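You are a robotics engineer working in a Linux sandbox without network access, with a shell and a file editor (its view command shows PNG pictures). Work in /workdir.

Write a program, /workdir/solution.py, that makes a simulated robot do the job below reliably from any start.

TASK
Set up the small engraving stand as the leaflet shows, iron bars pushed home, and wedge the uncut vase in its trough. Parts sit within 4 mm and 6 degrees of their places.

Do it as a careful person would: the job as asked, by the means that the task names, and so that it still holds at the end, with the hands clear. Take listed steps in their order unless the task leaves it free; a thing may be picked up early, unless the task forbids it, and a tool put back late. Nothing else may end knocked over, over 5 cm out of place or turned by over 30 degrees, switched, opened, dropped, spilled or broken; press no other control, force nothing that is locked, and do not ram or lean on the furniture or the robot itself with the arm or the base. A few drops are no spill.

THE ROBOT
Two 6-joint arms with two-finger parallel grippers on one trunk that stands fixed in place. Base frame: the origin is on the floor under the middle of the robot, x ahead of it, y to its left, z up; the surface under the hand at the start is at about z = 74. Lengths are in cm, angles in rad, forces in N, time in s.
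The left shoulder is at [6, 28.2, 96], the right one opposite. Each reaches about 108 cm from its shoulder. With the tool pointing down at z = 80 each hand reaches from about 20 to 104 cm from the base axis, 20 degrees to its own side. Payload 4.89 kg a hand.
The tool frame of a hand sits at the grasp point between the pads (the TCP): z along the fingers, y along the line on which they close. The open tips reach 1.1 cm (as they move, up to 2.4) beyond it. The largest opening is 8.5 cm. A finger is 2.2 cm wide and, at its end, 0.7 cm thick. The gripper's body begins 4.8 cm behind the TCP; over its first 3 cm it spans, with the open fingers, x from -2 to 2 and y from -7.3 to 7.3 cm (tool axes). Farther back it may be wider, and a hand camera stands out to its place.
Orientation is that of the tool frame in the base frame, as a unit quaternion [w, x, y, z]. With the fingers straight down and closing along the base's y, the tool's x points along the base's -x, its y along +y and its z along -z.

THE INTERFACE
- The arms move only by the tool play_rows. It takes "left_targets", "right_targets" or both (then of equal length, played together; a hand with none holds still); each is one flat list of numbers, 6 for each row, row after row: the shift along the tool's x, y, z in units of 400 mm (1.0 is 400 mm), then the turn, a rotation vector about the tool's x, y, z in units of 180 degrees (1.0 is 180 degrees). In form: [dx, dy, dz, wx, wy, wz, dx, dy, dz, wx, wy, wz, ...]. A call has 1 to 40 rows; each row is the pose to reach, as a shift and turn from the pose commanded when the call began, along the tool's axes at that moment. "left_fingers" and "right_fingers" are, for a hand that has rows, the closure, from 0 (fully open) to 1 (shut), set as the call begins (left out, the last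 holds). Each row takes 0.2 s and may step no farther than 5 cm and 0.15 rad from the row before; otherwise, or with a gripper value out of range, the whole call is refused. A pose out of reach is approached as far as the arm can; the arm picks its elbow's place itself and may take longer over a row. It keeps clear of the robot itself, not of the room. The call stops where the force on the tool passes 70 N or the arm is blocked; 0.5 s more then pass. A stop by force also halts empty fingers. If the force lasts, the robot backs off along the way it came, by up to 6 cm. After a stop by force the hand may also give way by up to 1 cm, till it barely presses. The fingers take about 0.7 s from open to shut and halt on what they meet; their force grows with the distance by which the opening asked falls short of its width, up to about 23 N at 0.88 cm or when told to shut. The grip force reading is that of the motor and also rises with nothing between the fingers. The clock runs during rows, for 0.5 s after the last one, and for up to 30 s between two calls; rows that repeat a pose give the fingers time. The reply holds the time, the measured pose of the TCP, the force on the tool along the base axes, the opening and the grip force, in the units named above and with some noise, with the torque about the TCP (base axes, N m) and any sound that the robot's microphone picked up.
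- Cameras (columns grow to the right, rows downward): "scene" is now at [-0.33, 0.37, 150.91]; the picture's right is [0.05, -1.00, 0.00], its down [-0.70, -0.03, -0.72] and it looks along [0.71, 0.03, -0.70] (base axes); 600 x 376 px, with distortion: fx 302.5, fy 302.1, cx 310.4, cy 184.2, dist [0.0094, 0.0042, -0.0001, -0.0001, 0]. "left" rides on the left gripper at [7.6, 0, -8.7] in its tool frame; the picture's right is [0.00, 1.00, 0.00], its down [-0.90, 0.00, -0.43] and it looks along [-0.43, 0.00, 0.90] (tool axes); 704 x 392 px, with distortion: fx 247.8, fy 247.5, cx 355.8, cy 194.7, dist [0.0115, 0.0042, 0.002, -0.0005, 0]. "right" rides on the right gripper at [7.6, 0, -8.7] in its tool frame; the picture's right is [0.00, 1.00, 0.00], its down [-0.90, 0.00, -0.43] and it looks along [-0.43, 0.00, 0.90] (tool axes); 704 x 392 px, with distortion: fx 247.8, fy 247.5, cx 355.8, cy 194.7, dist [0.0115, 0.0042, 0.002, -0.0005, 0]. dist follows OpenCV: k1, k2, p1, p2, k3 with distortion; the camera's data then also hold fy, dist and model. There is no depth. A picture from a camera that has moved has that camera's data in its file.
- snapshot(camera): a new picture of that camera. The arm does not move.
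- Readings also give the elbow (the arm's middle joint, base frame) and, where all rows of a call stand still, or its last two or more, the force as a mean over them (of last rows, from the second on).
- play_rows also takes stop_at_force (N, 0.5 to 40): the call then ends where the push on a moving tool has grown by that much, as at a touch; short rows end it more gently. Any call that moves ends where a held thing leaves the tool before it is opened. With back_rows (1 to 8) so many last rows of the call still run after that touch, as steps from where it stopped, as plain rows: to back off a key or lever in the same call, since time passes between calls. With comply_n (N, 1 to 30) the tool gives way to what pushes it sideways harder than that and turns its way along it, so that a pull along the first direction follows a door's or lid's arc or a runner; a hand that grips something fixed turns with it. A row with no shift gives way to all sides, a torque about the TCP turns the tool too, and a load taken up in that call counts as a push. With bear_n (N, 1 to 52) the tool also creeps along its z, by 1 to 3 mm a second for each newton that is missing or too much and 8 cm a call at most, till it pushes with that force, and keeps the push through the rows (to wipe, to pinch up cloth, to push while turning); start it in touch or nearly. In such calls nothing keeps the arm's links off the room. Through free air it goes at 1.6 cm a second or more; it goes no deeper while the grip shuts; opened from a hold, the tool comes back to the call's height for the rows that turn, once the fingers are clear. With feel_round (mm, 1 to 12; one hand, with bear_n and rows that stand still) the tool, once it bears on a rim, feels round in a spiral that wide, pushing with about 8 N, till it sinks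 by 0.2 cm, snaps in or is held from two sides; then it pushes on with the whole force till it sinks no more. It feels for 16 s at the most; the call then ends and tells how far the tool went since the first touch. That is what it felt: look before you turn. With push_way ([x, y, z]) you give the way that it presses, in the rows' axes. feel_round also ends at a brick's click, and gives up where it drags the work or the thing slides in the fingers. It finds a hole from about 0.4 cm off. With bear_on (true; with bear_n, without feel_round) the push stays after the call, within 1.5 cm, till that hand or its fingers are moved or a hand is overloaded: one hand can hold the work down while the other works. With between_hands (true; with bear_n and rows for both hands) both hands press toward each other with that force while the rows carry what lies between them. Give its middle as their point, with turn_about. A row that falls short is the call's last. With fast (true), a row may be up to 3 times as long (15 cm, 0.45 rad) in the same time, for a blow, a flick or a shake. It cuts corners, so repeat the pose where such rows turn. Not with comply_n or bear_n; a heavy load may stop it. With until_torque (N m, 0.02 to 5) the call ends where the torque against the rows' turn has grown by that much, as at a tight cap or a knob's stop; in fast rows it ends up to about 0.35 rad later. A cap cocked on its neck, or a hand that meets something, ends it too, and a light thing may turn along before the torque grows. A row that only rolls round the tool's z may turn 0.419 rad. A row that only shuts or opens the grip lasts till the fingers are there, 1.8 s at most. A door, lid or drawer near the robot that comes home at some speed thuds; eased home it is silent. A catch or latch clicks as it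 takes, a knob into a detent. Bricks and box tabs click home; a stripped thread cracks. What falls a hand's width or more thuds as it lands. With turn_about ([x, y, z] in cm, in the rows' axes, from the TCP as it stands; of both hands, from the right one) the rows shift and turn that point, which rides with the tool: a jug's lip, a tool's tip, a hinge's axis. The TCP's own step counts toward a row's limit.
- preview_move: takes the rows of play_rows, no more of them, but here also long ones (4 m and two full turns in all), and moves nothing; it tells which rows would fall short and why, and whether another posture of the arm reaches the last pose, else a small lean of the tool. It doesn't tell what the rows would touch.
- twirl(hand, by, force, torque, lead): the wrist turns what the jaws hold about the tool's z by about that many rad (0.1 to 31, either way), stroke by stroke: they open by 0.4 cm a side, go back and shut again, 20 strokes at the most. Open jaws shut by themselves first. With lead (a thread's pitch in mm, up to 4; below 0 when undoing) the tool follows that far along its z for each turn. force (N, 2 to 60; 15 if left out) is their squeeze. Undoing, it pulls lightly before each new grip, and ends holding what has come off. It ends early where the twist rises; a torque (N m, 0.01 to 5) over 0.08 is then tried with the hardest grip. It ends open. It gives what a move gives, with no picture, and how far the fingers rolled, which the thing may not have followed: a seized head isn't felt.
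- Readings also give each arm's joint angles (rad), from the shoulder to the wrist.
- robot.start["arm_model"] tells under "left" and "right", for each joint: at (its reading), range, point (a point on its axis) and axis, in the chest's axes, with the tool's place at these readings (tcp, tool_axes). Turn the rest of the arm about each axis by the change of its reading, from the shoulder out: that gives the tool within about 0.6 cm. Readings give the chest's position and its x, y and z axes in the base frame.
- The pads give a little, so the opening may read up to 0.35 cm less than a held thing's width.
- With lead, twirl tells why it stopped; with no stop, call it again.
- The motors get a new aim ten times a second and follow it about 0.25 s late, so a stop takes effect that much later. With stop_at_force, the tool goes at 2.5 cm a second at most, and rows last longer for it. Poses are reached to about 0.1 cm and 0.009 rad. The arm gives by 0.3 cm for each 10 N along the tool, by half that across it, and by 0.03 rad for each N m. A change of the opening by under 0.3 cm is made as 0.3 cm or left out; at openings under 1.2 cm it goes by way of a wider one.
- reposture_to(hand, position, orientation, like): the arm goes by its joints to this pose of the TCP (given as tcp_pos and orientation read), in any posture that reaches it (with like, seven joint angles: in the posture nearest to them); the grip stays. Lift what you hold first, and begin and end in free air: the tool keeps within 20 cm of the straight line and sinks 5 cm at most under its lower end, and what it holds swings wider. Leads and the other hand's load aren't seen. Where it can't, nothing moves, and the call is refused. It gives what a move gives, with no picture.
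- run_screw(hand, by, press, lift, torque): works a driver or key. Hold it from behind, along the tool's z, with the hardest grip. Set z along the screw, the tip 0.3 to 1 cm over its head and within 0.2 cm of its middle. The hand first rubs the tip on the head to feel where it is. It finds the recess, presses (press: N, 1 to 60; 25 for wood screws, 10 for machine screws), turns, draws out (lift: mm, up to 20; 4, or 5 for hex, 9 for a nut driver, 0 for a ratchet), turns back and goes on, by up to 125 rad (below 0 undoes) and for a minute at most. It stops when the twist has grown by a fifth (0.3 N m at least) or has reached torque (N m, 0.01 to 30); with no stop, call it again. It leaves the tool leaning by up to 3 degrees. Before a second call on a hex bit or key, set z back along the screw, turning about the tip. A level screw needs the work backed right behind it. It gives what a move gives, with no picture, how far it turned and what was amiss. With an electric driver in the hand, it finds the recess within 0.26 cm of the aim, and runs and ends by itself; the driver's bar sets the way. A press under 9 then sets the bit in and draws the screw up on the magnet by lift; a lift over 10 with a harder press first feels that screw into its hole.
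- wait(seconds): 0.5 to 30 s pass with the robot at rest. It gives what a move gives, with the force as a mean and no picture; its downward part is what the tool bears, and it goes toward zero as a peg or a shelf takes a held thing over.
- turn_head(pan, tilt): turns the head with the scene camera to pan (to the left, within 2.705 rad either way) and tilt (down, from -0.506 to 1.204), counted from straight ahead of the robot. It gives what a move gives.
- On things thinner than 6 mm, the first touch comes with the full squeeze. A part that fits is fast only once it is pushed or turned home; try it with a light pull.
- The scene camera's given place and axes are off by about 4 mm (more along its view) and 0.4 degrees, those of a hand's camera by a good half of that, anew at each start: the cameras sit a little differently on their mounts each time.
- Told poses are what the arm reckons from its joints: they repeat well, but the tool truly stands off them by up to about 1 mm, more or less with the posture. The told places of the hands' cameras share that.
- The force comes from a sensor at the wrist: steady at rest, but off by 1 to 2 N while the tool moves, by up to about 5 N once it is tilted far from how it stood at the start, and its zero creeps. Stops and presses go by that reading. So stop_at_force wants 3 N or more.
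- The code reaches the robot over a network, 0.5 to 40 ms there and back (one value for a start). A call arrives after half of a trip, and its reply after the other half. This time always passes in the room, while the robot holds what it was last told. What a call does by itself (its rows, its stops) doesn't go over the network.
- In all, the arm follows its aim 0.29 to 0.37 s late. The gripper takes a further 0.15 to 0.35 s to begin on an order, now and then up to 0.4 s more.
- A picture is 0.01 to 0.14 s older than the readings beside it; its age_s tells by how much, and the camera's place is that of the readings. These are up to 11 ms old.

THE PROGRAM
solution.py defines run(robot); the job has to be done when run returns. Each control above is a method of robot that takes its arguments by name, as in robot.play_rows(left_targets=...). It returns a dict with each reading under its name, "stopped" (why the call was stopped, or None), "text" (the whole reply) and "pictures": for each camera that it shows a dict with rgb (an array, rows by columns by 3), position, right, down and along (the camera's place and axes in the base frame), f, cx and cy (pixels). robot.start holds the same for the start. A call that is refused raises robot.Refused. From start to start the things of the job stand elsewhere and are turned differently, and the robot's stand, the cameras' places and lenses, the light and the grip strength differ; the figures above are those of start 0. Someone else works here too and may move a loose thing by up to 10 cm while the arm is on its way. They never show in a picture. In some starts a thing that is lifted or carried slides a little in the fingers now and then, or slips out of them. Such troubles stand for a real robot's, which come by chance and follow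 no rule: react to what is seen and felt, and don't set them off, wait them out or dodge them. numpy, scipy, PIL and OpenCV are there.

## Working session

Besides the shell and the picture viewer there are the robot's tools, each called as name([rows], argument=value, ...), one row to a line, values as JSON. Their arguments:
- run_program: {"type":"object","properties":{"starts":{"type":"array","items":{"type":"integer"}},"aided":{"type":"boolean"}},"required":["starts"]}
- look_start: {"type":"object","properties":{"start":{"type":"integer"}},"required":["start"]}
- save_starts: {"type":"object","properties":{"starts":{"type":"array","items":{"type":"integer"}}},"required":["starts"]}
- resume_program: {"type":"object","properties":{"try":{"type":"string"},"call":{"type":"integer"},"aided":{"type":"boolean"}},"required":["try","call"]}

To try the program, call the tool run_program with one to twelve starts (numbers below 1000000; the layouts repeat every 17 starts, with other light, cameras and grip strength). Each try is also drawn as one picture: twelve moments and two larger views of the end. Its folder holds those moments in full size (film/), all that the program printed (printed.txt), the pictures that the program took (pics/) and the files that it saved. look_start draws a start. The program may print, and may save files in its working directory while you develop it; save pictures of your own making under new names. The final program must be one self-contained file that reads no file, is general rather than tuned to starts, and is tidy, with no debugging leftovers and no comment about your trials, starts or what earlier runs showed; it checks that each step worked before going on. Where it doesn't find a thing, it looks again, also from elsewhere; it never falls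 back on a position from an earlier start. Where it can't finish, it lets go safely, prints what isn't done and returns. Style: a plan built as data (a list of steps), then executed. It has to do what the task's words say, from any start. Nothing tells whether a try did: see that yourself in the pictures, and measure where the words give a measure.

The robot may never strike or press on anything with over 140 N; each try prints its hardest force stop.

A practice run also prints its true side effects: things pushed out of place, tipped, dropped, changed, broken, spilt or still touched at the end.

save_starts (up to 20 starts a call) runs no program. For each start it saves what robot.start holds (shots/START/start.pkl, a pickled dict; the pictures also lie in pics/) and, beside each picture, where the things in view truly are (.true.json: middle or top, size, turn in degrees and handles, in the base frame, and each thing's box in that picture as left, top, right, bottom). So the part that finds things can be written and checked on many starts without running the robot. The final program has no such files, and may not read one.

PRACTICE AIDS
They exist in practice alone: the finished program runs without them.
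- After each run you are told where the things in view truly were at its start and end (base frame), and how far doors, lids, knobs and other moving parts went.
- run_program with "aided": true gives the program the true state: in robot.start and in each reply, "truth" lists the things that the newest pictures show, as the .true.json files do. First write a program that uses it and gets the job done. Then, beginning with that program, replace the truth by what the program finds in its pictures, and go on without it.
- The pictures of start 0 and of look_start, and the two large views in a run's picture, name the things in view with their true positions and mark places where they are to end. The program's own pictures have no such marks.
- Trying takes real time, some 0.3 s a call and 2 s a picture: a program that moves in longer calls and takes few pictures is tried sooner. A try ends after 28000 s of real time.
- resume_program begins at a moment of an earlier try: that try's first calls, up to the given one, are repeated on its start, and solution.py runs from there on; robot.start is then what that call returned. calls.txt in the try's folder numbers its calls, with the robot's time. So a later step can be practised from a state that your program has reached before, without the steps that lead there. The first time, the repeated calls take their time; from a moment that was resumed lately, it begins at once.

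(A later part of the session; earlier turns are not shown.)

```bash
cd /workdir; cat src/e_finding.py src/f_planning.py
```

```text
# ---------------------------------------------------------------- finding things

STANDING = ("base", "leaflet")
ANY_TURNS = make_pose(Rotation.random(500, random_state=0).as_matrix())
OCCLUDING = [MATERIAL[name] for name in ("walnut", "pine", "red")]


def upright(direction):
    """The smallest turn that points a direction straight down."""
    axis = np.cross(direction, -Z)
    return make_pose(spin(unit(axis) if axis @ axis > 1e-9 else X, np.arccos(np.clip(-direction[2], -1, 1))))


def gap_between(shape, a, b):
    """The largest distance between matching points of a shape in two poses, whichever twin suits best."""
    if isinstance(shape, Lathed):
        return np.linalg.norm(place(a, shape.ends) - place(b, shape.ends), axis=-1).max(-1)
    corners = shape.solid.corners.reshape(-1, 3)
    return np.min([np.linalg.norm(place(a, corners) - place(b @ twin, corners), axis=-1).max(-1)
                   for twin in shape.twins], 0)


class Votes:
    """For each cell of a region, how well all views agree that it holds a given material that is not yet explained."""

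    def __init__(self, materials, views, backdrops, low, high, cell):
        self.low, self.cell = np.array(low, float), cell
        self.size = np.ceil(np.subtract(high, low) / cell).astype(int) + 1
        self.materials = sorted(set(materials))
        sums = np.zeros((*self.size[::-1], len(self.materials)), np.float32)
        counts = np.zeros(self.size[::-1], np.float32)
        for view, (depth, material) in zip(views, backdrops):
            explained = np.where(depth < 999, view.suits(material), 0)[..., None]
            own = view.evidence[..., [MATERIAL[name] for name in self.materials]] / np.float32(255)
            in_front = view.evidence[..., OCCLUDING].max(2, keepdims=True) / np.float32(255)
            votes = np.log(0.04 + np.maximum(own * (1 - 0.6 * explained), 0.4 * in_front * (1 - explained)))
            image = np.dstack([votes, np.where(view.clear, np.minimum(depth, 200), 0)]).astype(np.float32)
            to_pixels = view.lens @ inverse(view.pose)[:3]
            for level in range(self.size[2]):
                plane = np.c_[to_pixels[:, :2] * cell, to_pixels @ np.r_[self.low + level * cell * Z, 1]]
                flat = cv2.warpPerspective(image, plane, tuple(self.size[:2].tolist()),
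                                           flags=cv2.WARP_INVERSE_MAP | cv2.INTER_NEAREST)
                distance = plane[2, 0] * np.arange(self.size[0]) + plane[2, 1] * np.arange(self.size[1])[:, None] + plane[2, 2]
                seen = (distance > 3) & (distance < flat[..., -1] + 0.3)
                sums[level] += flat[..., :-1] * seen[..., None]
                counts[level] += seen
        self.cells = np.moveaxis(np.exp((sums - 0.6) / (counts[..., None] + 0.3)), -1, 0).copy()
        self.cells[:, 0] = self.cells[:, :, [0, -1]] = self.cells[..., [0, -1]] = 0
        self.any = self.cells.max(0)

    def rate(self, shape, poses):
        """How well the shape fills the voted cells, and leaves those around it, in each of some poses."""
        def read(cells, points):
            where = (place(poses, points) - self.low) / self.cell
            return ndimage.map_coordinates(cells, np.moveaxis(where, -1, 0)[::-1], order=1)
        inside, materials, outside = shape.template
        filled = [read(cells, inside[materials == name]).mean(-1) * np.mean(materials == name) ** 0.5
                  for name, cells in zip(self.materials, self.cells) if name in materials]
        weight = sum(np.mean(materials == name) ** 0.5 for name in self.materials)
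        sunk = np.maximum(TABLE - 0.1 - place(poses, shape.solid.corners.reshape(-1, 3))[..., 2].min(-1), 0)
        return sum(filled) / weight - 0.5 * read(self.any, outside).mean(-1) - 0.3 * sunk

    def poses(self, shape, turns, count=40):
        """The best places for the shape in each of some orientations, with their ratings."""
        inside, materials, outside = shape.template
        anchor = inside[np.linalg.norm(inside - inside.mean(0), axis=1).argmin()]
        strides = np.array([1, self.size[0], self.size[0] * self.size[1]])
        starts = np.flatnonzero(self.any > 0.35)
        starts = starts[::1 + len(starts) // 20000]
        layers = np.array([self.materials.index(name) for name in materials]) * self.any.size
        found = []
        for rotation in turns:
            steps = np.round(place(rotation, np.r_[inside, outside] - anchor) / self.cell).astype(int) @ strides
            cells = starts[np.argsort(-self.any.take(starts + steps[:10, None], mode="clip").sum(0))[:400]]
            filled = cells + steps[:len(inside), None]
            filled = self.cells.take(filled + layers[:, None], mode="clip") * (filled > 0) * (filled < self.any.size)
            rating = filled.mean(0) - 0.5 * self.any.take(cells + steps[len(inside):, None], mode="clip").mean(0)
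            best = cells[np.argsort(-rating)[:count]]
            where = np.c_[np.unravel_index(best, self.any.shape)[::-1]] * self.cell + self.low
            found.append(moved(rotation, where - rotation[:3, :3] @ anchor))
        poses = np.concatenate(found)
        return poses, np.concatenate([self.rate(shape, poses[i:i + 2000]) for i in range(0, len(poses), 2000)])


def resting_turns(shape, yaws=None):
    step = min(12.0, 40 / shape.radius)
    yaws = np.arange(0, 360, step) if yaws is None else np.arange(*yaws, step)
    turns = []
    for rest in shape.rests:
        for rotation in turn(Z, yaws) @ upright(rest):
            if not turns or gap_between(shape, np.array(turns), rotation).min() > 0.25:
                turns.append(rotation)
    return np.array(turns)


def lowest(body):
    return body.corners[..., 2].min()


def settle(body, bodies):
    """Lays a body exactly on the table if it all but rests there or has nothing to lean on, and tells whether it did."""
    if isinstance(body.shape, Lathed):
        down = -body.pose[2, :2]
        body.pose = body.pose @ make_pose(spin(Z, np.arctan2(down[0], -down[1])))
        return False
    downs = place(body.pose @ body.shape.twins, body.shape.rests).reshape(-1, 3) - body.position
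    down = downs[downs[:, 2].argmin()]
    alone = solid_of([b for b in bodies if b is not body]).distance(place(body.pose, body.shape.points)).min() > 0.4
    resting = down[2] < -np.cos(np.radians(4)) and lowest(body) < TABLE + 0.25
    if not (alone or resting or body.kind in STANDING):
        return False
    body.pose = make_pose(upright(down)[:3, :3] @ body.pose[:3, :3], body.position)
    body.pose = moved(body.pose, (TABLE - lowest(body)) * Z)
    return True


def refine(body, views, bodies, loose=1.0):
    """Fits a roughly placed body to the views."""
    tilt = loose * min(6.0, 25 / body.shape.radius)
    if body.kind not in STANDING:
        snap(body, freedom(0.3 * loose, 0.3 * loose, tilt, tilt), views, bodies)
        adjust({body: freedom(0.5, 0.5, 5, 5)}, views, bodies, (1.5, 1.0))
    if settle(body, bodies):
        snap(body, freedom(0.3 * loose, 0, 0, tilt), views, bodies)
        adjust({body: freedom(0.5, 0, 0, 5)}, views, bodies, (1.5, 1.0))


def marks(body, views, bodies):
    """How many more points of a body's outline lie on edges than would by chance."""
    share, count = agreement(body, views, bodies)
    return (share - 0.2) * count


def unflip(body, views, bodies):
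    """Turns a body over if its finer marks show that it lies the other way."""
    rivals = [Body(body.kind, body.pose @ flip) for flip in [np.eye(4), *body.shape.flips]]
    if len(rivals) > 1:
        doubt = 0.002 * agreement(body, views, bodies)[1]
        body.pose = max(rivals, key=lambda rival: marks(rival, views, bodies)
                        - doubt * rival.pose[2, :3] @ rival.shape.rests[0]).pose


def supported(poses, points, bodies, reach):
    """Whether, in each of some poses, any of some points are within reach of the table or of a body."""
    props, points = solid_of([body for body in bodies if body.kind != "leaflet"]), place(poses, points)
    return np.minimum(points[..., 2] - TABLE, props.distance(points, reach)).min(-1) < reach


def coverage(body, views, backdrops):
    """How well the body's pixels suit it, the area in cm2 by which it explains more than the backdrop, and its area."""
    support = gain = area = 0.0
    for view, (known_depth, known_material) in zip(views, backdrops):
        depth, material = view.render([body])
        front = (depth < known_depth) & view.clear
        new, old = view.suits(material, front), view.suits(known_material, front)
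        patch = (depth[front] / view.lens[0, 0]) ** 2
        support, area = support + new @ patch, area + patch.sum()
        gain += np.log((new + 0.1) / (old + 0.1)) @ patch / np.log(11)
    return support / max(area, 1e-6), gain, area


def convincing(support, edges):
    return support > 0.5 and edges > 0.2 and support + edges > 0.85


def search(kind, count, views, known, low, high, cell=0.4, turns=None):
    """Finds up to count more bodies of a kind between two corners of space."""
    shape, found = SHAPES[kind], []
    backdrops = [view.render(known) for view in views]
    votes = Votes(shape.materials, views, backdrops, low, high, cell)
    poses, ratings = votes.poses(shape, resting_turns(shape) if turns is None else turns)
    poses = poses[np.argsort(-ratings)]
    poses = poses[supported(poses, shape.template[0][:30], known, 2.5)]
    for _ in range(count + 3):
        taken = solid_of(known + found)
        poses = poses[(taken.distance(place(poses, shape.template[0][:30]), 0.1) < 0).mean(1) < 0.15] if len(poses) else poses
        if len(found) == count or not len(poses):
            break
        near = np.linalg.norm(poses[:, :3, 3] - poses[0, :3, 3], axis=1) < 0.5 * shape.radius
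        rivals, poses, trials = poses[near], poses[~near], []
        while len(rivals) and len(trials) < 6:
            body = Body(kind, rivals[0])
            rivals = rivals[gap_between(shape, rivals, body.pose) > 1.0 + 0.15 * shape.radius]
            basis = freedom(cell, cell, 50 / shape.radius, 30 / shape.radius)
            step, rating = climb(lambda steps: votes.rate(shape, nudged(body.pose, steps @ basis))
                                 - 0.004 * (steps ** 2).sum(1), 6, 4, 100)
            body.pose = nudged(body.pose, basis @ step)
            if all(gap_between(shape, body.pose, other.pose) > 0.7 for *_, other in trials):
                refine(body, views, known + found, cell / 0.4)
                support, gain, area = coverage(body, views, backdrops)
                edges, _ = agreement(body, views, known + found)
                trials.append((gain, area, support, edges, rating, body))
            else:
                trials.append(trials[-1])
        area = max(1e-6, max(t[1] for t in trials))
        gain, _, support, edges, rating, body = max(trials, key=lambda t: t[0] / area + t[3])
        VLOG(kind, [np.round([t[0] / area, *t[2:5]], 2).tolist() for t in dict.fromkeys(trials)], body.position)  #D
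        if gain > 0 and convincing(support, edges) and supported(body.pose, shape.points, known + found, 0.9):
            unflip(body, views, known + found)
            found.append(body)
            backdrops = [view.render(known + found) for view in views]
    return found


# ---------------------------------------------------------------- planning

# The table, the wall, the partition and the show vases, as they stand about the fixed base board.
FURNITURE = np.array([block((-22, 50), (-65, 160), (-10, -0.25)), block((-150, 60), (-90, -68), (-40, 150)),
                      block((47, 70), 160, (-40, 150)), block((32, 48), (47, 110), (0, 42))])
LEAFLET_FOLD = block((-9.6, 9.7), 21, (0, 26.5), top_x=(-0.2, 0.5))
CLUTTER = block((30, 130), 100, (TABLE, TABLE + 12))
BACK_OFF = 7.0
DEPTHS = (-0.4, 0.5, 1.0, 1.8)

# For each kind of part: the axis that the fingers close along, the width there, the middles of the grips, and a penalty.
GRIPS = {
    "leg": [(axis, 2.8, [(0, 0, 2.4), (0, 0, 1.0), (0, 0, -0.5)], 0) for axis in (X, Y)],
    "bearer": [(X, 3.2, [(0, 0, -1.3)], 0), (X, 3.2, [(0, 4.5, 0.5), (0, -4.5, 0.5)], 2),
               (Z, 5.4, [(0, 4.7, 0), (0, -4.7, 0)], 2)],
    "plank": [(Y, 5.6, [(0, 0, 0.7)], 0), (Y, 5.6, [(2.5, 0, 0.7), (-2.5, 0, 0.7)], 1.5), (Z, 4.2, [(0, 0, 0)], 1)],
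    "bar": [(spin(Z, roll) @ X, 1.0, [(0, 0, -2.3)], abs(roll)) for roll in (0, 0.2, -0.2, 0.4, -0.4)]
           + [(X, 1.0, [(0, 0, -5.8), (0, 0, 0.5), (0, 0, 3.5)], 2)],
    "cleat": [(X, 2.4, [(0, 0, 1.0), (0, 0, 2.1)], 0), (Y, 4.8, [(0, 0, 1.0), (0, 0, 2.1)], 0.3)],
    "wedge": [(Y, 2.8, [(-0.2, 0, 1.0), (-0.1, 0, 2.2), (0, 0, 3.0), (0, 0, 3.7)], 0),
              (unit(X - Z / 14), 2.7, [(-0.15, 0, 2.2), (-0.05, 0, 3.6)], 3)],
    "vase": [(spin(Z, roll) @ X, 5.0, [(0, 0, -2.2)], abs(roll)) for roll in (0, 0.35, -0.35)] + [(X, 5.6, [(0, 0, 1.0)], 5)],
}


@cache
def grips_of(kind):
    """The tool's poses in a part's frame that grip it, with their widths and with costs for a poor hold."""
    shape, tools, widths, costs = SHAPES[kind], [], [], []
    for axis, width, middles, penalty in GRIPS[kind]:
        side = unit(np.cross(axis, Z if abs(axis[2]) < 0.5 else X))
        frames = np.concatenate([make_pose(np.c_[side, sign * axis, np.cross(side, sign * axis)]) @ turn(Y, np.arange(0, 360, 10))
                                 for sign in (1, -1)])
        poses = np.concatenate([moved(frames, middle) @ shift(z=depth - tip_reach(width)) for middle in middles for depth in DEPTHS])
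        shallow = isinstance(shape, Lathed) * np.tile(np.repeat(1.5 / np.abs(DEPTHS), len(frames)), len(middles))
        pads = grid(np.linspace(-0.9, 0.9, 4), [-width / 2, width / 2], tip_reach(width) - np.arange(0.1, 3.7, 0.25))
        touching = shape.solid.distance(place(poses, pads.swapaxes(0, 1).reshape(-1, 3))) < 0.1
        area = touching.reshape(len(poses), 2, -1).sum(2).min(1) * 0.55 * 0.25
        points = gripper_points(width + 1)
        free = np.minimum(shape.solid.distance(place(poses, points)).min(1) - 0.35,
                          (shape.solid.distance(place(poses, HAND_BALLS[:, :3]), 6) - HAND_BALLS[:, 3]).min(1) - 0.8)
        good = (free > 0) & (area > 0.9)
        tools, widths = tools + [poses[good]], widths + [np.full(good.sum(), width)]
        costs.append(penalty + 5 / area[good] + shallow[good])
    tools, widths, costs = map(np.concatenate, (tools, widths, costs))
    return tools, widths, costs - costs.min()


def tightness(clearance):
    return np.where(clearance > 0.25, 0.6 / (np.abs(clearance) + 0.1), np.inf)


class Space:
    """What a hand has to keep clear of: some blocks, and the other arm as balls."""

    def __init__(self, hand, blocks, other_arm):
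        self.hand, self.solid, self.other_arm = hand, Solid(blocks), other_arm

    def cluttered(self):
        """This space without the layer above the table in which a loose thing may stand."""
        return Space(self.hand, np.r_[self.solid.corners, [CLUTTER]], self.other_arm)

    def clearance(self, tools, gaps, load=None):
        """How far the arm, the hand and the points of its load stay from it all, in each of some tool poses."""
        joints, result = self.hand.joints(tools), np.full(len(tools), -9.0)
        gaps = np.broadcast_to(np.round(gaps, 1), len(tools))
        for gap in np.unique(gaps):
            rows = np.flatnonzero((gaps == gap) & ~np.isnan(joints[:, 0]))
            links, wrist = self.hand.balls(joints[rows]), place_balls(tools[rows], HAND_BALLS)
            balls, fingers = np.concatenate([links[:, 3:], wrist], 1), place_balls(tools[rows], FINGER_BALLS)
            points = gripper_points(gap) if load is None else np.r_[gripper_points(gap), load]
            result[rows] = np.min([(self.solid.distance(balls[..., :3], 11) - balls[..., 3]).min(1) - 0.5,
                                   self.solid.distance(place(tools[rows], points)).min(1),
                                   ball_gap(np.concatenate([balls, fingers], 1), self.other_arm),
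                                   10 * (ball_gap(np.concatenate([wrist[:, 3:], fingers], 1), links[:, :13]) + 1.5)], 0)
        return result

    def awkwardness(self, tools):
        """A cost for tool poses that lean, that bring joints near their limits, or that are like one that failed."""
        joints = self.hand.joints(tools)
        margins = np.minimum(joints - self.hand.limits[:, 0], self.hand.limits[:, 1] - joints)
        lean = np.arccos(np.clip(-tools[:, 2, 2], -1, 1))
        across = np.maximum(-np.sign(self.hand.shoulder[1]) * tools[:, 1, 3], 0)
        cost = 2 * np.exp(-margins / 0.15).sum(1) + 1.5 * lean ** 2 + 0.0015 * across ** 2
        for failed in self.hand.failures:
            cost += 3 * (np.abs(tools - failed) < (0.4, 0.4, 0.4, 2.5)).all((1, 2))
        return np.where(np.isnan(cost) | (lean > 1.65), np.inf, cost)

    def sweep(self, tools, stages, allowed):
        """The least clearance over stages, each a function from tool poses and their indices to poses and openings."""
        result = np.where(allowed, 3.0, -9.0)
        for stage in stages:
            rows = np.flatnonzero(result > 0.25)
            result[rows] = np.minimum(result[rows], self.clearance(*stage(tools[rows], rows)))
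        return result

    def taking(self, tools, widths):
        """The cost of gripping something in each of some tool poses, and the opening to come with."""
        cost, choices = self.awkwardness(tools), []
        closed = self.sweep(tools, [lambda poses, rows: (poses, widths[rows])], cost < np.inf)
        for spare in (1.0, 0.5):
            gaps = np.minimum(widths + 2 * spare, 8.5)
            stages = [lambda poses, rows, back=back: (poses @ shift(z=-back), gaps[rows]) for back in (0, 2, 4.5, BACK_OFF)]
            choices.append(tightness(np.minimum(closed, self.sweep(tools, stages, closed > 0.25))) + 0.5 / spare)
        return cost + np.min(choices, 0), np.minimum(widths + np.where(np.argmin(choices, 0), 1, 2), 8.5)

    def putting(self, tools, widths, lead):
        """The cost of bringing something along the offsets in lead to each of some tool poses, and of letting go."""
        cost = self.awkwardness(tools)
        stages = [lambda poses, rows, back=back: (poses @ shift(z=-back), widths[rows] + 1) for back in (0, 3, BACK_OFF)]
        stages += [lambda poses, rows, offset=offset: (moved(poses, offset), widths[rows]) for offset in lead]
        return cost + tightness(self.sweep(tools, stages, cost < np.inf) - 0.1)

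    def ways_up(self, pose, gap, load=None):
        """Rows that rise from a pose without nearing anything, each to a height from which the hand may travel."""
        inward, ways, free = unit((self.hand.shoulder - pose[:3, 3]) * (1, 1, 0)), [], self.cluttered()
        for penalty, direction in ((0, Z), (6, Z + 0.6 * inward), (8, Z - pose[:3, 2]), (12, inward)):
            rows = moved(pose, np.arange(0, 42, 2.0)[:, None] * unit(direction))
            clearance = self.clearance(rows, gap, load)
            safe = np.minimum.accumulate(clearance[1:]) > min(0.6, clearance[0] - 0.15)
            tops = np.flatnonzero(np.r_[True, safe] & (free.clearance(rows, gap, load) > 2))
            ways += [(2 * top + penalty, rows[:top + 1]) for top in tops[::2]]
        return ways

    def route(self, end, gap, load=None, step=4.0):
        """Rows up from where the hand is, and rows on across and down to a pose, as low as is safe; None if there are none."""
        free, ups, downs = self.cluttered(), self.ways_up(self.hand.pose, self.hand.gap, load), self.ways_up(end, gap, load)
        pairs = sorted(itertools.product(ups, downs), key=lambda pair: pair[0][0] + pair[1][0])
        pairs = [pairs[i] for i in np.unique(np.geomspace(1, len(pairs), 40).astype(int)) - 1] if pairs else []
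        middle = moved(self.hand.rest, (14, -0.4 * self.hand.rest[1, 3], 0))
        for vias, straight in itertools.product(([], [middle]), (True, False)):
            for (_, up), (_, down) in pairs:
                corners = [up[-1], *vias, down[-1]]
                across = np.concatenate([self.hand.line(a, b, step, straight) for a, b in zip(corners, corners[1:])])
                if all(free.clearance(across, width, load).min() > 1.9 for width in {gap, self.hand.gap}):
                    return up[1:], np.concatenate([across, down[-1:], down[::-1]])
        return None

    def first_clear(self, tools, costs):
        """Those of some tool poses that stand well clear of everything, cheapest first."""
        order, free = np.argsort(costs)[:np.isfinite(costs).sum()], self.cluttered()
        for i in range(0, len(order), 150):
            rows = order[i:i + 150]
            for row in rows[free.clearance(tools[rows], self.hand.gap) > 2.5]:
                yield costs[row], tools[row]

    def vantages(self, points, screens, worth):
        """Tool poses from which the hand's camera sees some points past screens; worth rates the directions."""
        middle = points.mean(0)
        reach = max(21, 8 + 1.4 * np.linalg.norm(points - middle, axis=1).max())
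        frames = (turn(Z, np.arange(0, 360, 20))[:, None] @ turn(Y, [115, 130, 145, 165])).reshape(-1, 4, 4)
        frames = np.concatenate([moved(frames, middle) @ shift(z=-distance) for distance in (reach, reach + 7)])
        seen = np.array([~screens.hides(points + 0.3 * unit(eye - points), eye) for eye in frames[:, :3, 3]])
        merit = worth(frames[:, :3, 2]) * reach / np.linalg.norm(frames[:, :3, 3] - middle, axis=1)
        aims = (turn(Z, np.arange(0, 360, 45))[:, None] @ turn(Y, [0, 25, -25]) @ turn(X, -15)).reshape(-1, 4, 4)
        cameras = frames[:, None] @ aims
        local = place(inverse(cameras), points)
        framed = (np.abs(local[..., 0]) < 1.15 * local[..., 2]) & (np.abs(local[..., 1] / local[..., 2] + 0.28) < 0.42)
        merit = ((framed & seen[:, None]).mean(2) * merit[:, None]).ravel()
        tools = cameras.reshape(-1, 4, 4) @ inverse(self.hand.camera_place)
        return self.first_clear(tools, np.where(merit > 0.15 * merit.max(), 0.3 * self.awkwardness(tools) - 6 * merit, np.inf))


@dataclass
class Move:
    """A way to take a part, seen as one of its twins, to a goal."""
    cost: float = np.inf
    hand: Hand = None
    part: Body = None
    twin: np.ndarray = None
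    grip: np.ndarray = None
    width: float = None
    opening: float = None
    goal: np.ndarray = None


def cheapest(moves):
    return min(moves, key=lambda move: move.cost, default=Move())


def goal_costs(space, kind, goal, lead):
    """The cost of each grip on a kind of part for putting it at a goal."""
    grips, widths, costs = grips_of(kind)
    return costs + space.putting(goal @ grips, widths, lead)


def best_move(space, part, goal, lead, costs, batch=250):
    """The cheapest move of a part to a goal, given what each grip costs there."""
    grips, widths, _ = grips_of(part.kind)
    twin, grip = grid(range(len(part.shape.twins)), np.flatnonzero(costs < np.inf)).reshape(-1, 2).T.astype(int)
    tools = part.pose @ part.shape.twins[twin] @ grips[grip]
    guess = costs[grip] + space.awkwardness(tools)
    order, best = np.argsort(guess)[:np.isfinite(guess).sum()], Move()
    for rows in np.split(order, range(batch, len(order), batch)):
        if not len(rows) or guess[rows[0]] + 0.7 > best.cost:
            break
        taking, openings = space.taking(tools[rows], widths[grip[rows]])
        totals = taking + costs[grip[rows]]
        for i in np.argsort(totals)[:min(8, np.sum(totals < best.cost))]:
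            tool, chosen = tools[rows[i]], grip[rows[i]]
            load = place(inverse(grips[chosen]), part.shape.points)
            if (space.ways_up(tool, widths[chosen], load) and space.ways_up(tool @ shift(z=-BACK_OFF), openings[i])
                    and space.ways_up(moved(goal, lead[0]) @ grips[chosen], widths[chosen], load)):
                best = Move(totals[i], space.hand, part, part.shape.twins[twin[rows[i]]], grips[chosen], widths[chosen],
                            openings[i], goal)
                break
    return best
```

```bash
cd /workdir; cat src/g_rig.py src/h_job.py
```

```text
# ---------------------------------------------------------------- driving the robot

BALL = 1.08 * unit(np.array([corner for corner in itertools.product((-1, 0, 1), repeat=3) if any(corner)], float))


class Dropped(Trouble):
    """A part has left the fingers."""


class Rig:
    """The robot with its two hands and three cameras, and the things known to be around it."""

    def __init__(self, robot):
        self.robot, self.head = robot, Camera("scene")
        self.hands = [Hand(name, robot.start) for name in ("left", "right")]
        self.base, self.bodies = None, []

    def other(self, hand):
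        return self.hands[hand is self.hands[0]]

    def space(self, hand, without=(), extra=()):
        """What the hand has to keep clear of, leaving out its load and some other bodies."""
        bodies = [body for body in self.bodies if body is not hand.load and body not in without] + list(extra)
        blocks = [place(self.base.pose, FURNITURE) if self.base else CLUTTER[None] - 12 * Z] + [body.corners for body in bodies]
        blocks += [place(body.pose, LEAFLET_FOLD[None]) for body in bodies if body.kind == "leaflet"]
        other = self.other(hand)
        return Space(hand, np.concatenate(blocks), np.r_[other.bulk(), place_balls(other.pose, FINGER_BALLS)])

    def play(self, hand, poses, gap=None, **options):
        """Takes the hand through some poses, and tells whether it was stopped on the way."""
        if gap is not None:
            options[f"{hand.name}_fingers"] = float(np.clip(1 - gap / 8.5, 0, 1))
        for i in range(0, len(poses), 40):
            rows = inverse(hand.pose) @ np.array(poses[i:i + 40])
            rows = np.c_[rows[:, :3, 3] / 40, Rotation.from_matrix(rows[:, :3, :3]).as_rotvec() / np.pi]
            try:
                reply = self.robot.play_rows(**{f"{hand.name}_targets": rows.ravel().tolist()}, **options)
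            except self.robot.Refused as refusal:
                raise Trouble(f"a move was refused: {refusal}") from refusal
            for each in self.hands:
                each.read(reply)
            self.reply = reply  #D
            if reply["stopped"] and "as much as was asked" not in reply["stopped"]: LOG("stopped", hand.name, reply["stopped"], hand.pose[:3, 3], hand.force)  #D
            if hand.load and (hand.gap < hand.width - 0.7 or "left the tool" in (reply["stopped"] or "")):
                LOG("DROP", hand.load.kind, hand.load.position - self.base.position, "gap", hand.gap, hand.width, reply["stopped"])  #D
                kind = hand.load.kind
                self.bodies.remove(hand.load)
                hand.load = None
                raise Dropped(f"the {kind} slipped out of the fingers")
            if reply["stopped"]:
                return True
        return False

    def fingers(self, hand, gap):
        self.play(hand, [hand.pose] * 4, gap)

    def arrive(self, hand, rows, **options):
        """Takes the hand through some rows and makes sure that it got to the last."""
        stopped = self.play(hand, [*rows, rows[-1]], **options)
        distance, angle = apart(hand.pose, rows[-1])
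        if stopped or distance > 1.5 or angle > 5:
            raise Trouble(f"the {hand.name} hand did not get where it was sent")

    def glide(self, hand, pose, step=1.0, **options):
        self.arrive(hand, hand.line(hand.pose, pose, step), **options)

    def feel(self, hand, poses, force, step=0.2):
        """Goes slowly through some poses until something is felt, and tells whether it was."""
        rows = np.concatenate([hand.line(a, b, step) for a, b in zip([hand.pose, *poses], poses)])
        return self.play(hand, rows, stop_at_force=force)

    def route(self, hand, pose, gap):
        load = place(inverse(hand.grip), hand.load.shape.points) if hand.load else None
        return self.space(hand).route(pose, hand.gap if gap is None else gap, load, 3.0 if hand.load else 4.0)

    def visit(self, hand, poses, gap=None):
        """Takes the hand to the first of some poses that it has a clear way to, and tells whether there was one."""
        for pose in poses:
            way = self.route(hand, pose, gap)
            if way:
                up, onward = way
                if len(up):
                    self.arrive(hand, up)
                self.arrive(hand, onward, gap=gap)
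                return True
        return False

    def travel(self, hand, pose, gap=None):
        """Takes the hand to a pose by a clear way, and sets its opening on the way."""
        if not self.visit(hand, [pose], gap):
            raise Trouble(f"there is no clear way for the {hand.name} hand")

    def park(self, hand):
        """Takes an empty hand to its rest; where it has no clear way, it first feels its way out."""
        for way_out in (-hand.pose[:3, 2], Z, -X, Z):
            if apart(hand.pose, hand.rest)[0] < 3 or self.visit(hand, [hand.rest], 8.5):
                return
            self.feel(hand, [moved(hand.pose, 6 * way_out)], 8, 0.5)
        self.travel(hand, hand.rest, 8.5)

    def look(self, camera):
        picture = self.robot.snapshot(camera=camera.name)
        self.truth = picture.get("truth")  #D
        hulls = [corners for hand in self.hands for corners in hand.gripper()]
        hulls += [ball[:3] + ball[3] * BALL for hand in self.hands if hand.camera is not camera for ball in hand.bulk()]
        return View(camera, picture["pictures"][camera.name], hulls)


# ---------------------------------------------------------------- the plan


@dataclass(eq=False)
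class Step:
    """Puts a part of some kind at its seat, given in the base board's frame.

    The part comes along the offsets in lead, tipped by slant degrees, and rests on the parts of the steps named in on.
    One that is let go short of its seat is then pushed home.
    """
    name: str
    kind: str
    seat: np.ndarray
    lead: tuple
    on: tuple = ()
    short: float = 0.0
    slant: float = 0.0
    begun: bool = False
    part: Body = None


def make_plan():
    sides, ends = {"left": 8.5, "right": -8.5}, {"rear": 4.5, "front": -4.5}
    across, lying = turn(Z, 90), turn(X, 90)
    return [
        *[Step(f"{end} {side} leg", "leg", shift(x, y, 6.8), [(0, 0, 3.2)])
          for end, x in ends.items() for side, y in sides.items()],
        *[Step(f"{side} bearer", "bearer", shift(0, y, 13.5) @ across, [(0, 0, 3.2)], [f"{end} {side} leg" for end in ends])
          for side, y in sides.items()],
        Step("plank", "plank", shift(0, 0, 15.3) @ across, [(0, 0, 4.6)], ["left bearer", "right bearer"]),
        *[Step(f"{side} bar", "bar", shift(-2.1, y, 14.8) @ across @ lying, [(-10.6, 0, 0)], [f"{side} bearer"], short=3.8)
          for side, y in sides.items()],
        Step("cleat", "cleat", shift(0, 13.45, 18.9) @ across, [(0, 0, 3.4)], ["plank"]),
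        Step("vase", "vase", shift(0, 0.15, 19.6) @ lying,
             [(0, -0.7, 7.5), (0, -0.7, 0.65), (0, 0.35, 0.65), (0, 0, 0.6)], ["plank"], slant=-2.5),
        Step("wedge", "wedge", shift(0, -13.05, 20.0) @ across, [(0, -1.2, 3.8), (0, 0, 2.8)], ["plank"]),
    ]


# ---------------------------------------------------------------- keeping track of the parts

PARTS = {"plank": 1, "vase": 1, "wedge": 1, "bearer": 2, "leg": 4, "cleat": 1, "bar": 2}
# Places of a hand camera over the table, about the base board, with the headings of the hand.
ROUNDS = [(-20, 42, 0), (-20, 21, 0), (-20, 0, 0), (-20, -21, 0), (-20, -42, 0), (2, 34, 0), (2, 11, 0), (2, -11, 0),
          (2, -34, 0), (12, 30, -110), (12, -30, 110), (-8, 6, 90), (-8, -6, -90), (14, 8, -150), (14, -8, 150)]


def shown(body, views, bodies):
    """Whether the views show the body where it is thought to be."""
    others = [b for b in bodies if b is not body]
    support = coverage(body, views, [view.render(others) for view in views])[0]
    edges = agreement(body, views, others)[0]
    LOG("   shown", body.kind, "%.2f %.2f" % (support, edges), ERR(body))  #D
    return convincing(support, edges)


class Lookout(Rig):
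    """A rig that keeps track of the parts."""

    def __init__(self, robot, plan):
        super().__init__(robot)
        self.plan, self.steps, self.surveys = plan, {step.name: step for step in plan}, 0

    def loose(self, kind=None):
        return [body for body in self.bodies if body.state == "loose" and kind in (None, body.kind)]

    def seat(self, step):
        """Where a step's part belongs; on a single other part, it goes by where that one is."""
        if len(step.on) == 1 and self.steps[step.on[0]].part:
            support = self.steps[step.on[0]]
            return support.part.pose @ inverse(support.seat) @ step.seat
        return self.base.pose @ step.seat

    def round_views(self, stations):
        """Pictures of the table from above, each by the hand that gets nearest to its station."""
        variants = grid([0, 4, 8, 12, 16], [0, 10, 20], [0, 20, -20, 40, -40]).reshape(-1, 3)
        back, tilt, swing = variants.T
        tours, views = {hand: [] for hand in self.hands}, []
        for eye, heading in stations:
            choices = []
            for hand in self.hands:
                inward = unit((hand.shoulder - eye) * (1, 1, 0)) if eye[1] > hand.shoulder[1] - 12 else Y
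                turns = turn(Z, heading + swing) @ turn(Y, -tilt) @ POINTING_DOWN
                tools = moved(turns, eye + back[:, None] * inward - turns[:, :3, :3] @ hand.camera_place[:3, 3])
                costs = back + tilt / 5 + np.abs(swing) / 10 + 3 * (eye[1] * hand.shoulder[1] <= 0)
                choices += [(cost, hand, tool) for cost, tool in itertools.islice(self.space(hand).first_clear(tools, costs), 1)]
            if choices:
                _, hand, tool = min(choices, key=lambda choice: choice[0])
                tours[hand].append(tool)
        for hand, tour in tours.items():
            while tour:
                tour.sort(key=lambda tool: apart(hand.pose, tool)[0] + 15 * abs(hand.joints(tool)[5] - hand.angles[5]))
                if self.visit(hand, [tour.pop(0)]):
                    views.append(self.look(hand.camera))
            self.park(hand)
        return views

    def find_base(self):
        """Finds the base board roughly: with the head's camera, turning the head if need be, or else with the hands'."""
        turns = resting_turns(SHAPES["base"], (-30, 30))
        for pan in (None, 0.3, -0.3, "hands"):
            if pan == "hands":
                views = self.round_views([(np.array([52, y, 122.0]), 0) for y in (30, 10, -10, -30)])
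            else:
                if pan:
                    self.robot.turn_head(pan=pan, tilt=0.8)
                views = [self.look(self.head)]
            balance(views)
            for base in search("base", 1, views, [], (40, -40, TABLE), (100, 30, TABLE + 4), 0.6, turns):
                self.base, base.state = base, "fixed"
                return
        raise Trouble("the base board is not to be seen")

    def learn_room(self, views):
        """Finds the base board and what is fixed around it, and learns how the hand cameras sit."""
        balance(views)
        middle, turns = self.base.position, resting_turns(SHAPES["base"], (-30, 30))
        found = search("base", 1, views, [], middle - (22, 28, 0), middle + (22, 28, 4), 0.5, turns)
        if not found:
            raise Trouble("the base board is not to be seen from above")
        self.base.pose = found[0].pose
        adjust({self.base: freedom(1, 0.02, 0.02, 2)}, views, [self.base], (4, 3, 2, 1.2), calibrate=True)
        for view in views:
            view.refresh()
        self.bodies = [self.base] + [Body(kind, self.base.pose, "fixed") for kind in FIXTURES]
        middle = self.base.position
        for leaflet in search("leaflet", 1, views, self.bodies, middle + (5, -45, -1), middle + (50, 45, 29), 1.0,
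                              resting_turns(SHAPES["leaflet"], (-30, 30))):
            leaflet.state = "fixed"
            self.bodies.append(leaflet)

    def survey(self):
        """Looks the whole table over, checks the known parts and seeks the others. Each survey looks from other places."""
        for hand in self.hands:
            self.park(hand)
        if not self.base:
            self.find_base()
        first, swing = not self.bodies, (0, 1, -1)[self.surveys % 3]
        unseen = [Body("leaflet", self.base.pose @ shift(30), "fixed")] * first
        self.surveys, self.bodies = self.surveys + 1, self.bodies + unseen
        views = self.round_views([(self.base.position + (x + 3 * swing, y + 5 * swing, 40), heading) for x, y, heading in ROUNDS])
        if first:
            self.bodies = []
            self.learn_room(views)
        self.review(views, 13 if first else 26)
        if first:
            freedoms = {body: freedom(0.5, 0.02, 0.05, 5) if body is self.base or settle(body, self.bodies) else freedom(0.5, 0.5, 5, 5)
                        for body in [self.base] + self.loose() if not isinstance(body.shape, Lathed)}
            adjust(freedoms, views, self.bodies, (1.2, 0.8), calibrate=True)
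            for body in self.bodies:
                if body.kind in FIXTURES:
                    body.pose = self.base.pose
        LOG("survey", len(views), "base", self.base.position, [(b.kind, ERR(b)) for b in self.loose()])  #D
        DUMP("survey", self, views)  #D

    def missing(self, kind):
        return PARTS[kind] - sum(body.kind == kind for body in self.bodies)

    def seek(self, views, height):
        """Seeks the missing parts up to some height over the table: first as they would rest, then in any pose."""
        low, high = self.base.position + (-23, -62, -0.4), self.base.position + (36, 62, height)
        for turns in (None, ANY_TURNS):
            for kind in filter(self.missing, PARTS):
                self.bodies += search(kind, self.missing(kind), views, self.bodies, low, high, turns=turns)

    def review(self, views, height):
        """Checks the known parts against the views, forgets those that are no longer there, and seeks the missing."""
        for body in self.loose():
            refine(body, views, self.bodies, 0.5)
            if not shown(body, views, self.bodies):
                self.bodies.remove(body)
        self.seek(views, height)
        bearing, count = set(), len(self.bodies)
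        for step in reversed(self.plan):
            if step.part and (step.name in bearing or self.in_place(step, views)):
                bearing.update(step.on)
        if len(self.bodies) < count:
            self.seek(views, height)
        for step in self.plan:
            if not step.part and step.begun and all(self.steps[name].part for name in step.on):
                self.adopt(step, views)

    def adopt(self, step, views):
        """Checks whether a part that was lost has come to rest in the step's seat."""
        bodies = self.bodies
        near = [body for body in self.loose(step.kind) if apart(body.pose, self.seat(step))[0] < body.shape.radius + 2]
        if near or self.missing(step.kind):
            self.bodies = [body for body in bodies if body not in near[:1]]
            if not self.in_place(step, views):
                self.bodies = bodies

    def in_place(self, step, views):
        """Looks whether a part is in the step's seat, or a bar anywhere in its hole. One seen near by counts as loose."""
        seat, others = self.seat(step), [body for body in self.bodies if body is not step.part]
        seen, tilt = Body(step.kind, seat), 15 / SHAPES[step.kind].radius
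        basis = freedom(0.3, 0.5, tilt, tilt)
        if step.short:
            seen = max((Body(step.kind, seat @ shift(z=-out)) for out in np.arange(0, 12, 0.4)),
                       key=lambda rival: marks(rival, views, others))
            basis = np.c_[freedom(0.06, 0.06, 0.6, 0.6)[:, 1:], np.r_[0.4 * seat[:3, 2], 0, 0, 0]]
        snap(seen, basis, views, others)
        adjust({self.base: freedom(0.01, 0.01, 0.01, 0.01), seen: basis}, views, others + [seen], slack=0.07)
        offset = difference(seen.pose, seat)
        LOG("   in place", step.name, offset[:3], np.degrees(offset[3:]).round(1))  #D
        step.part, self.bodies = None, others
        if shown(seen, views, others):
            self.bodies = others + [seen]
            if step.short or (np.linalg.norm(offset[:3]) < 0.33 and gap_between(seen.shape, seen.pose, seat) < 0.8):
                step.part, seen.state = seen, "seated"
                seen.pose = seat @ shift(z=offset[:3] @ seat[:3, 2]) if step.short else seat
        return step.part is not None
```

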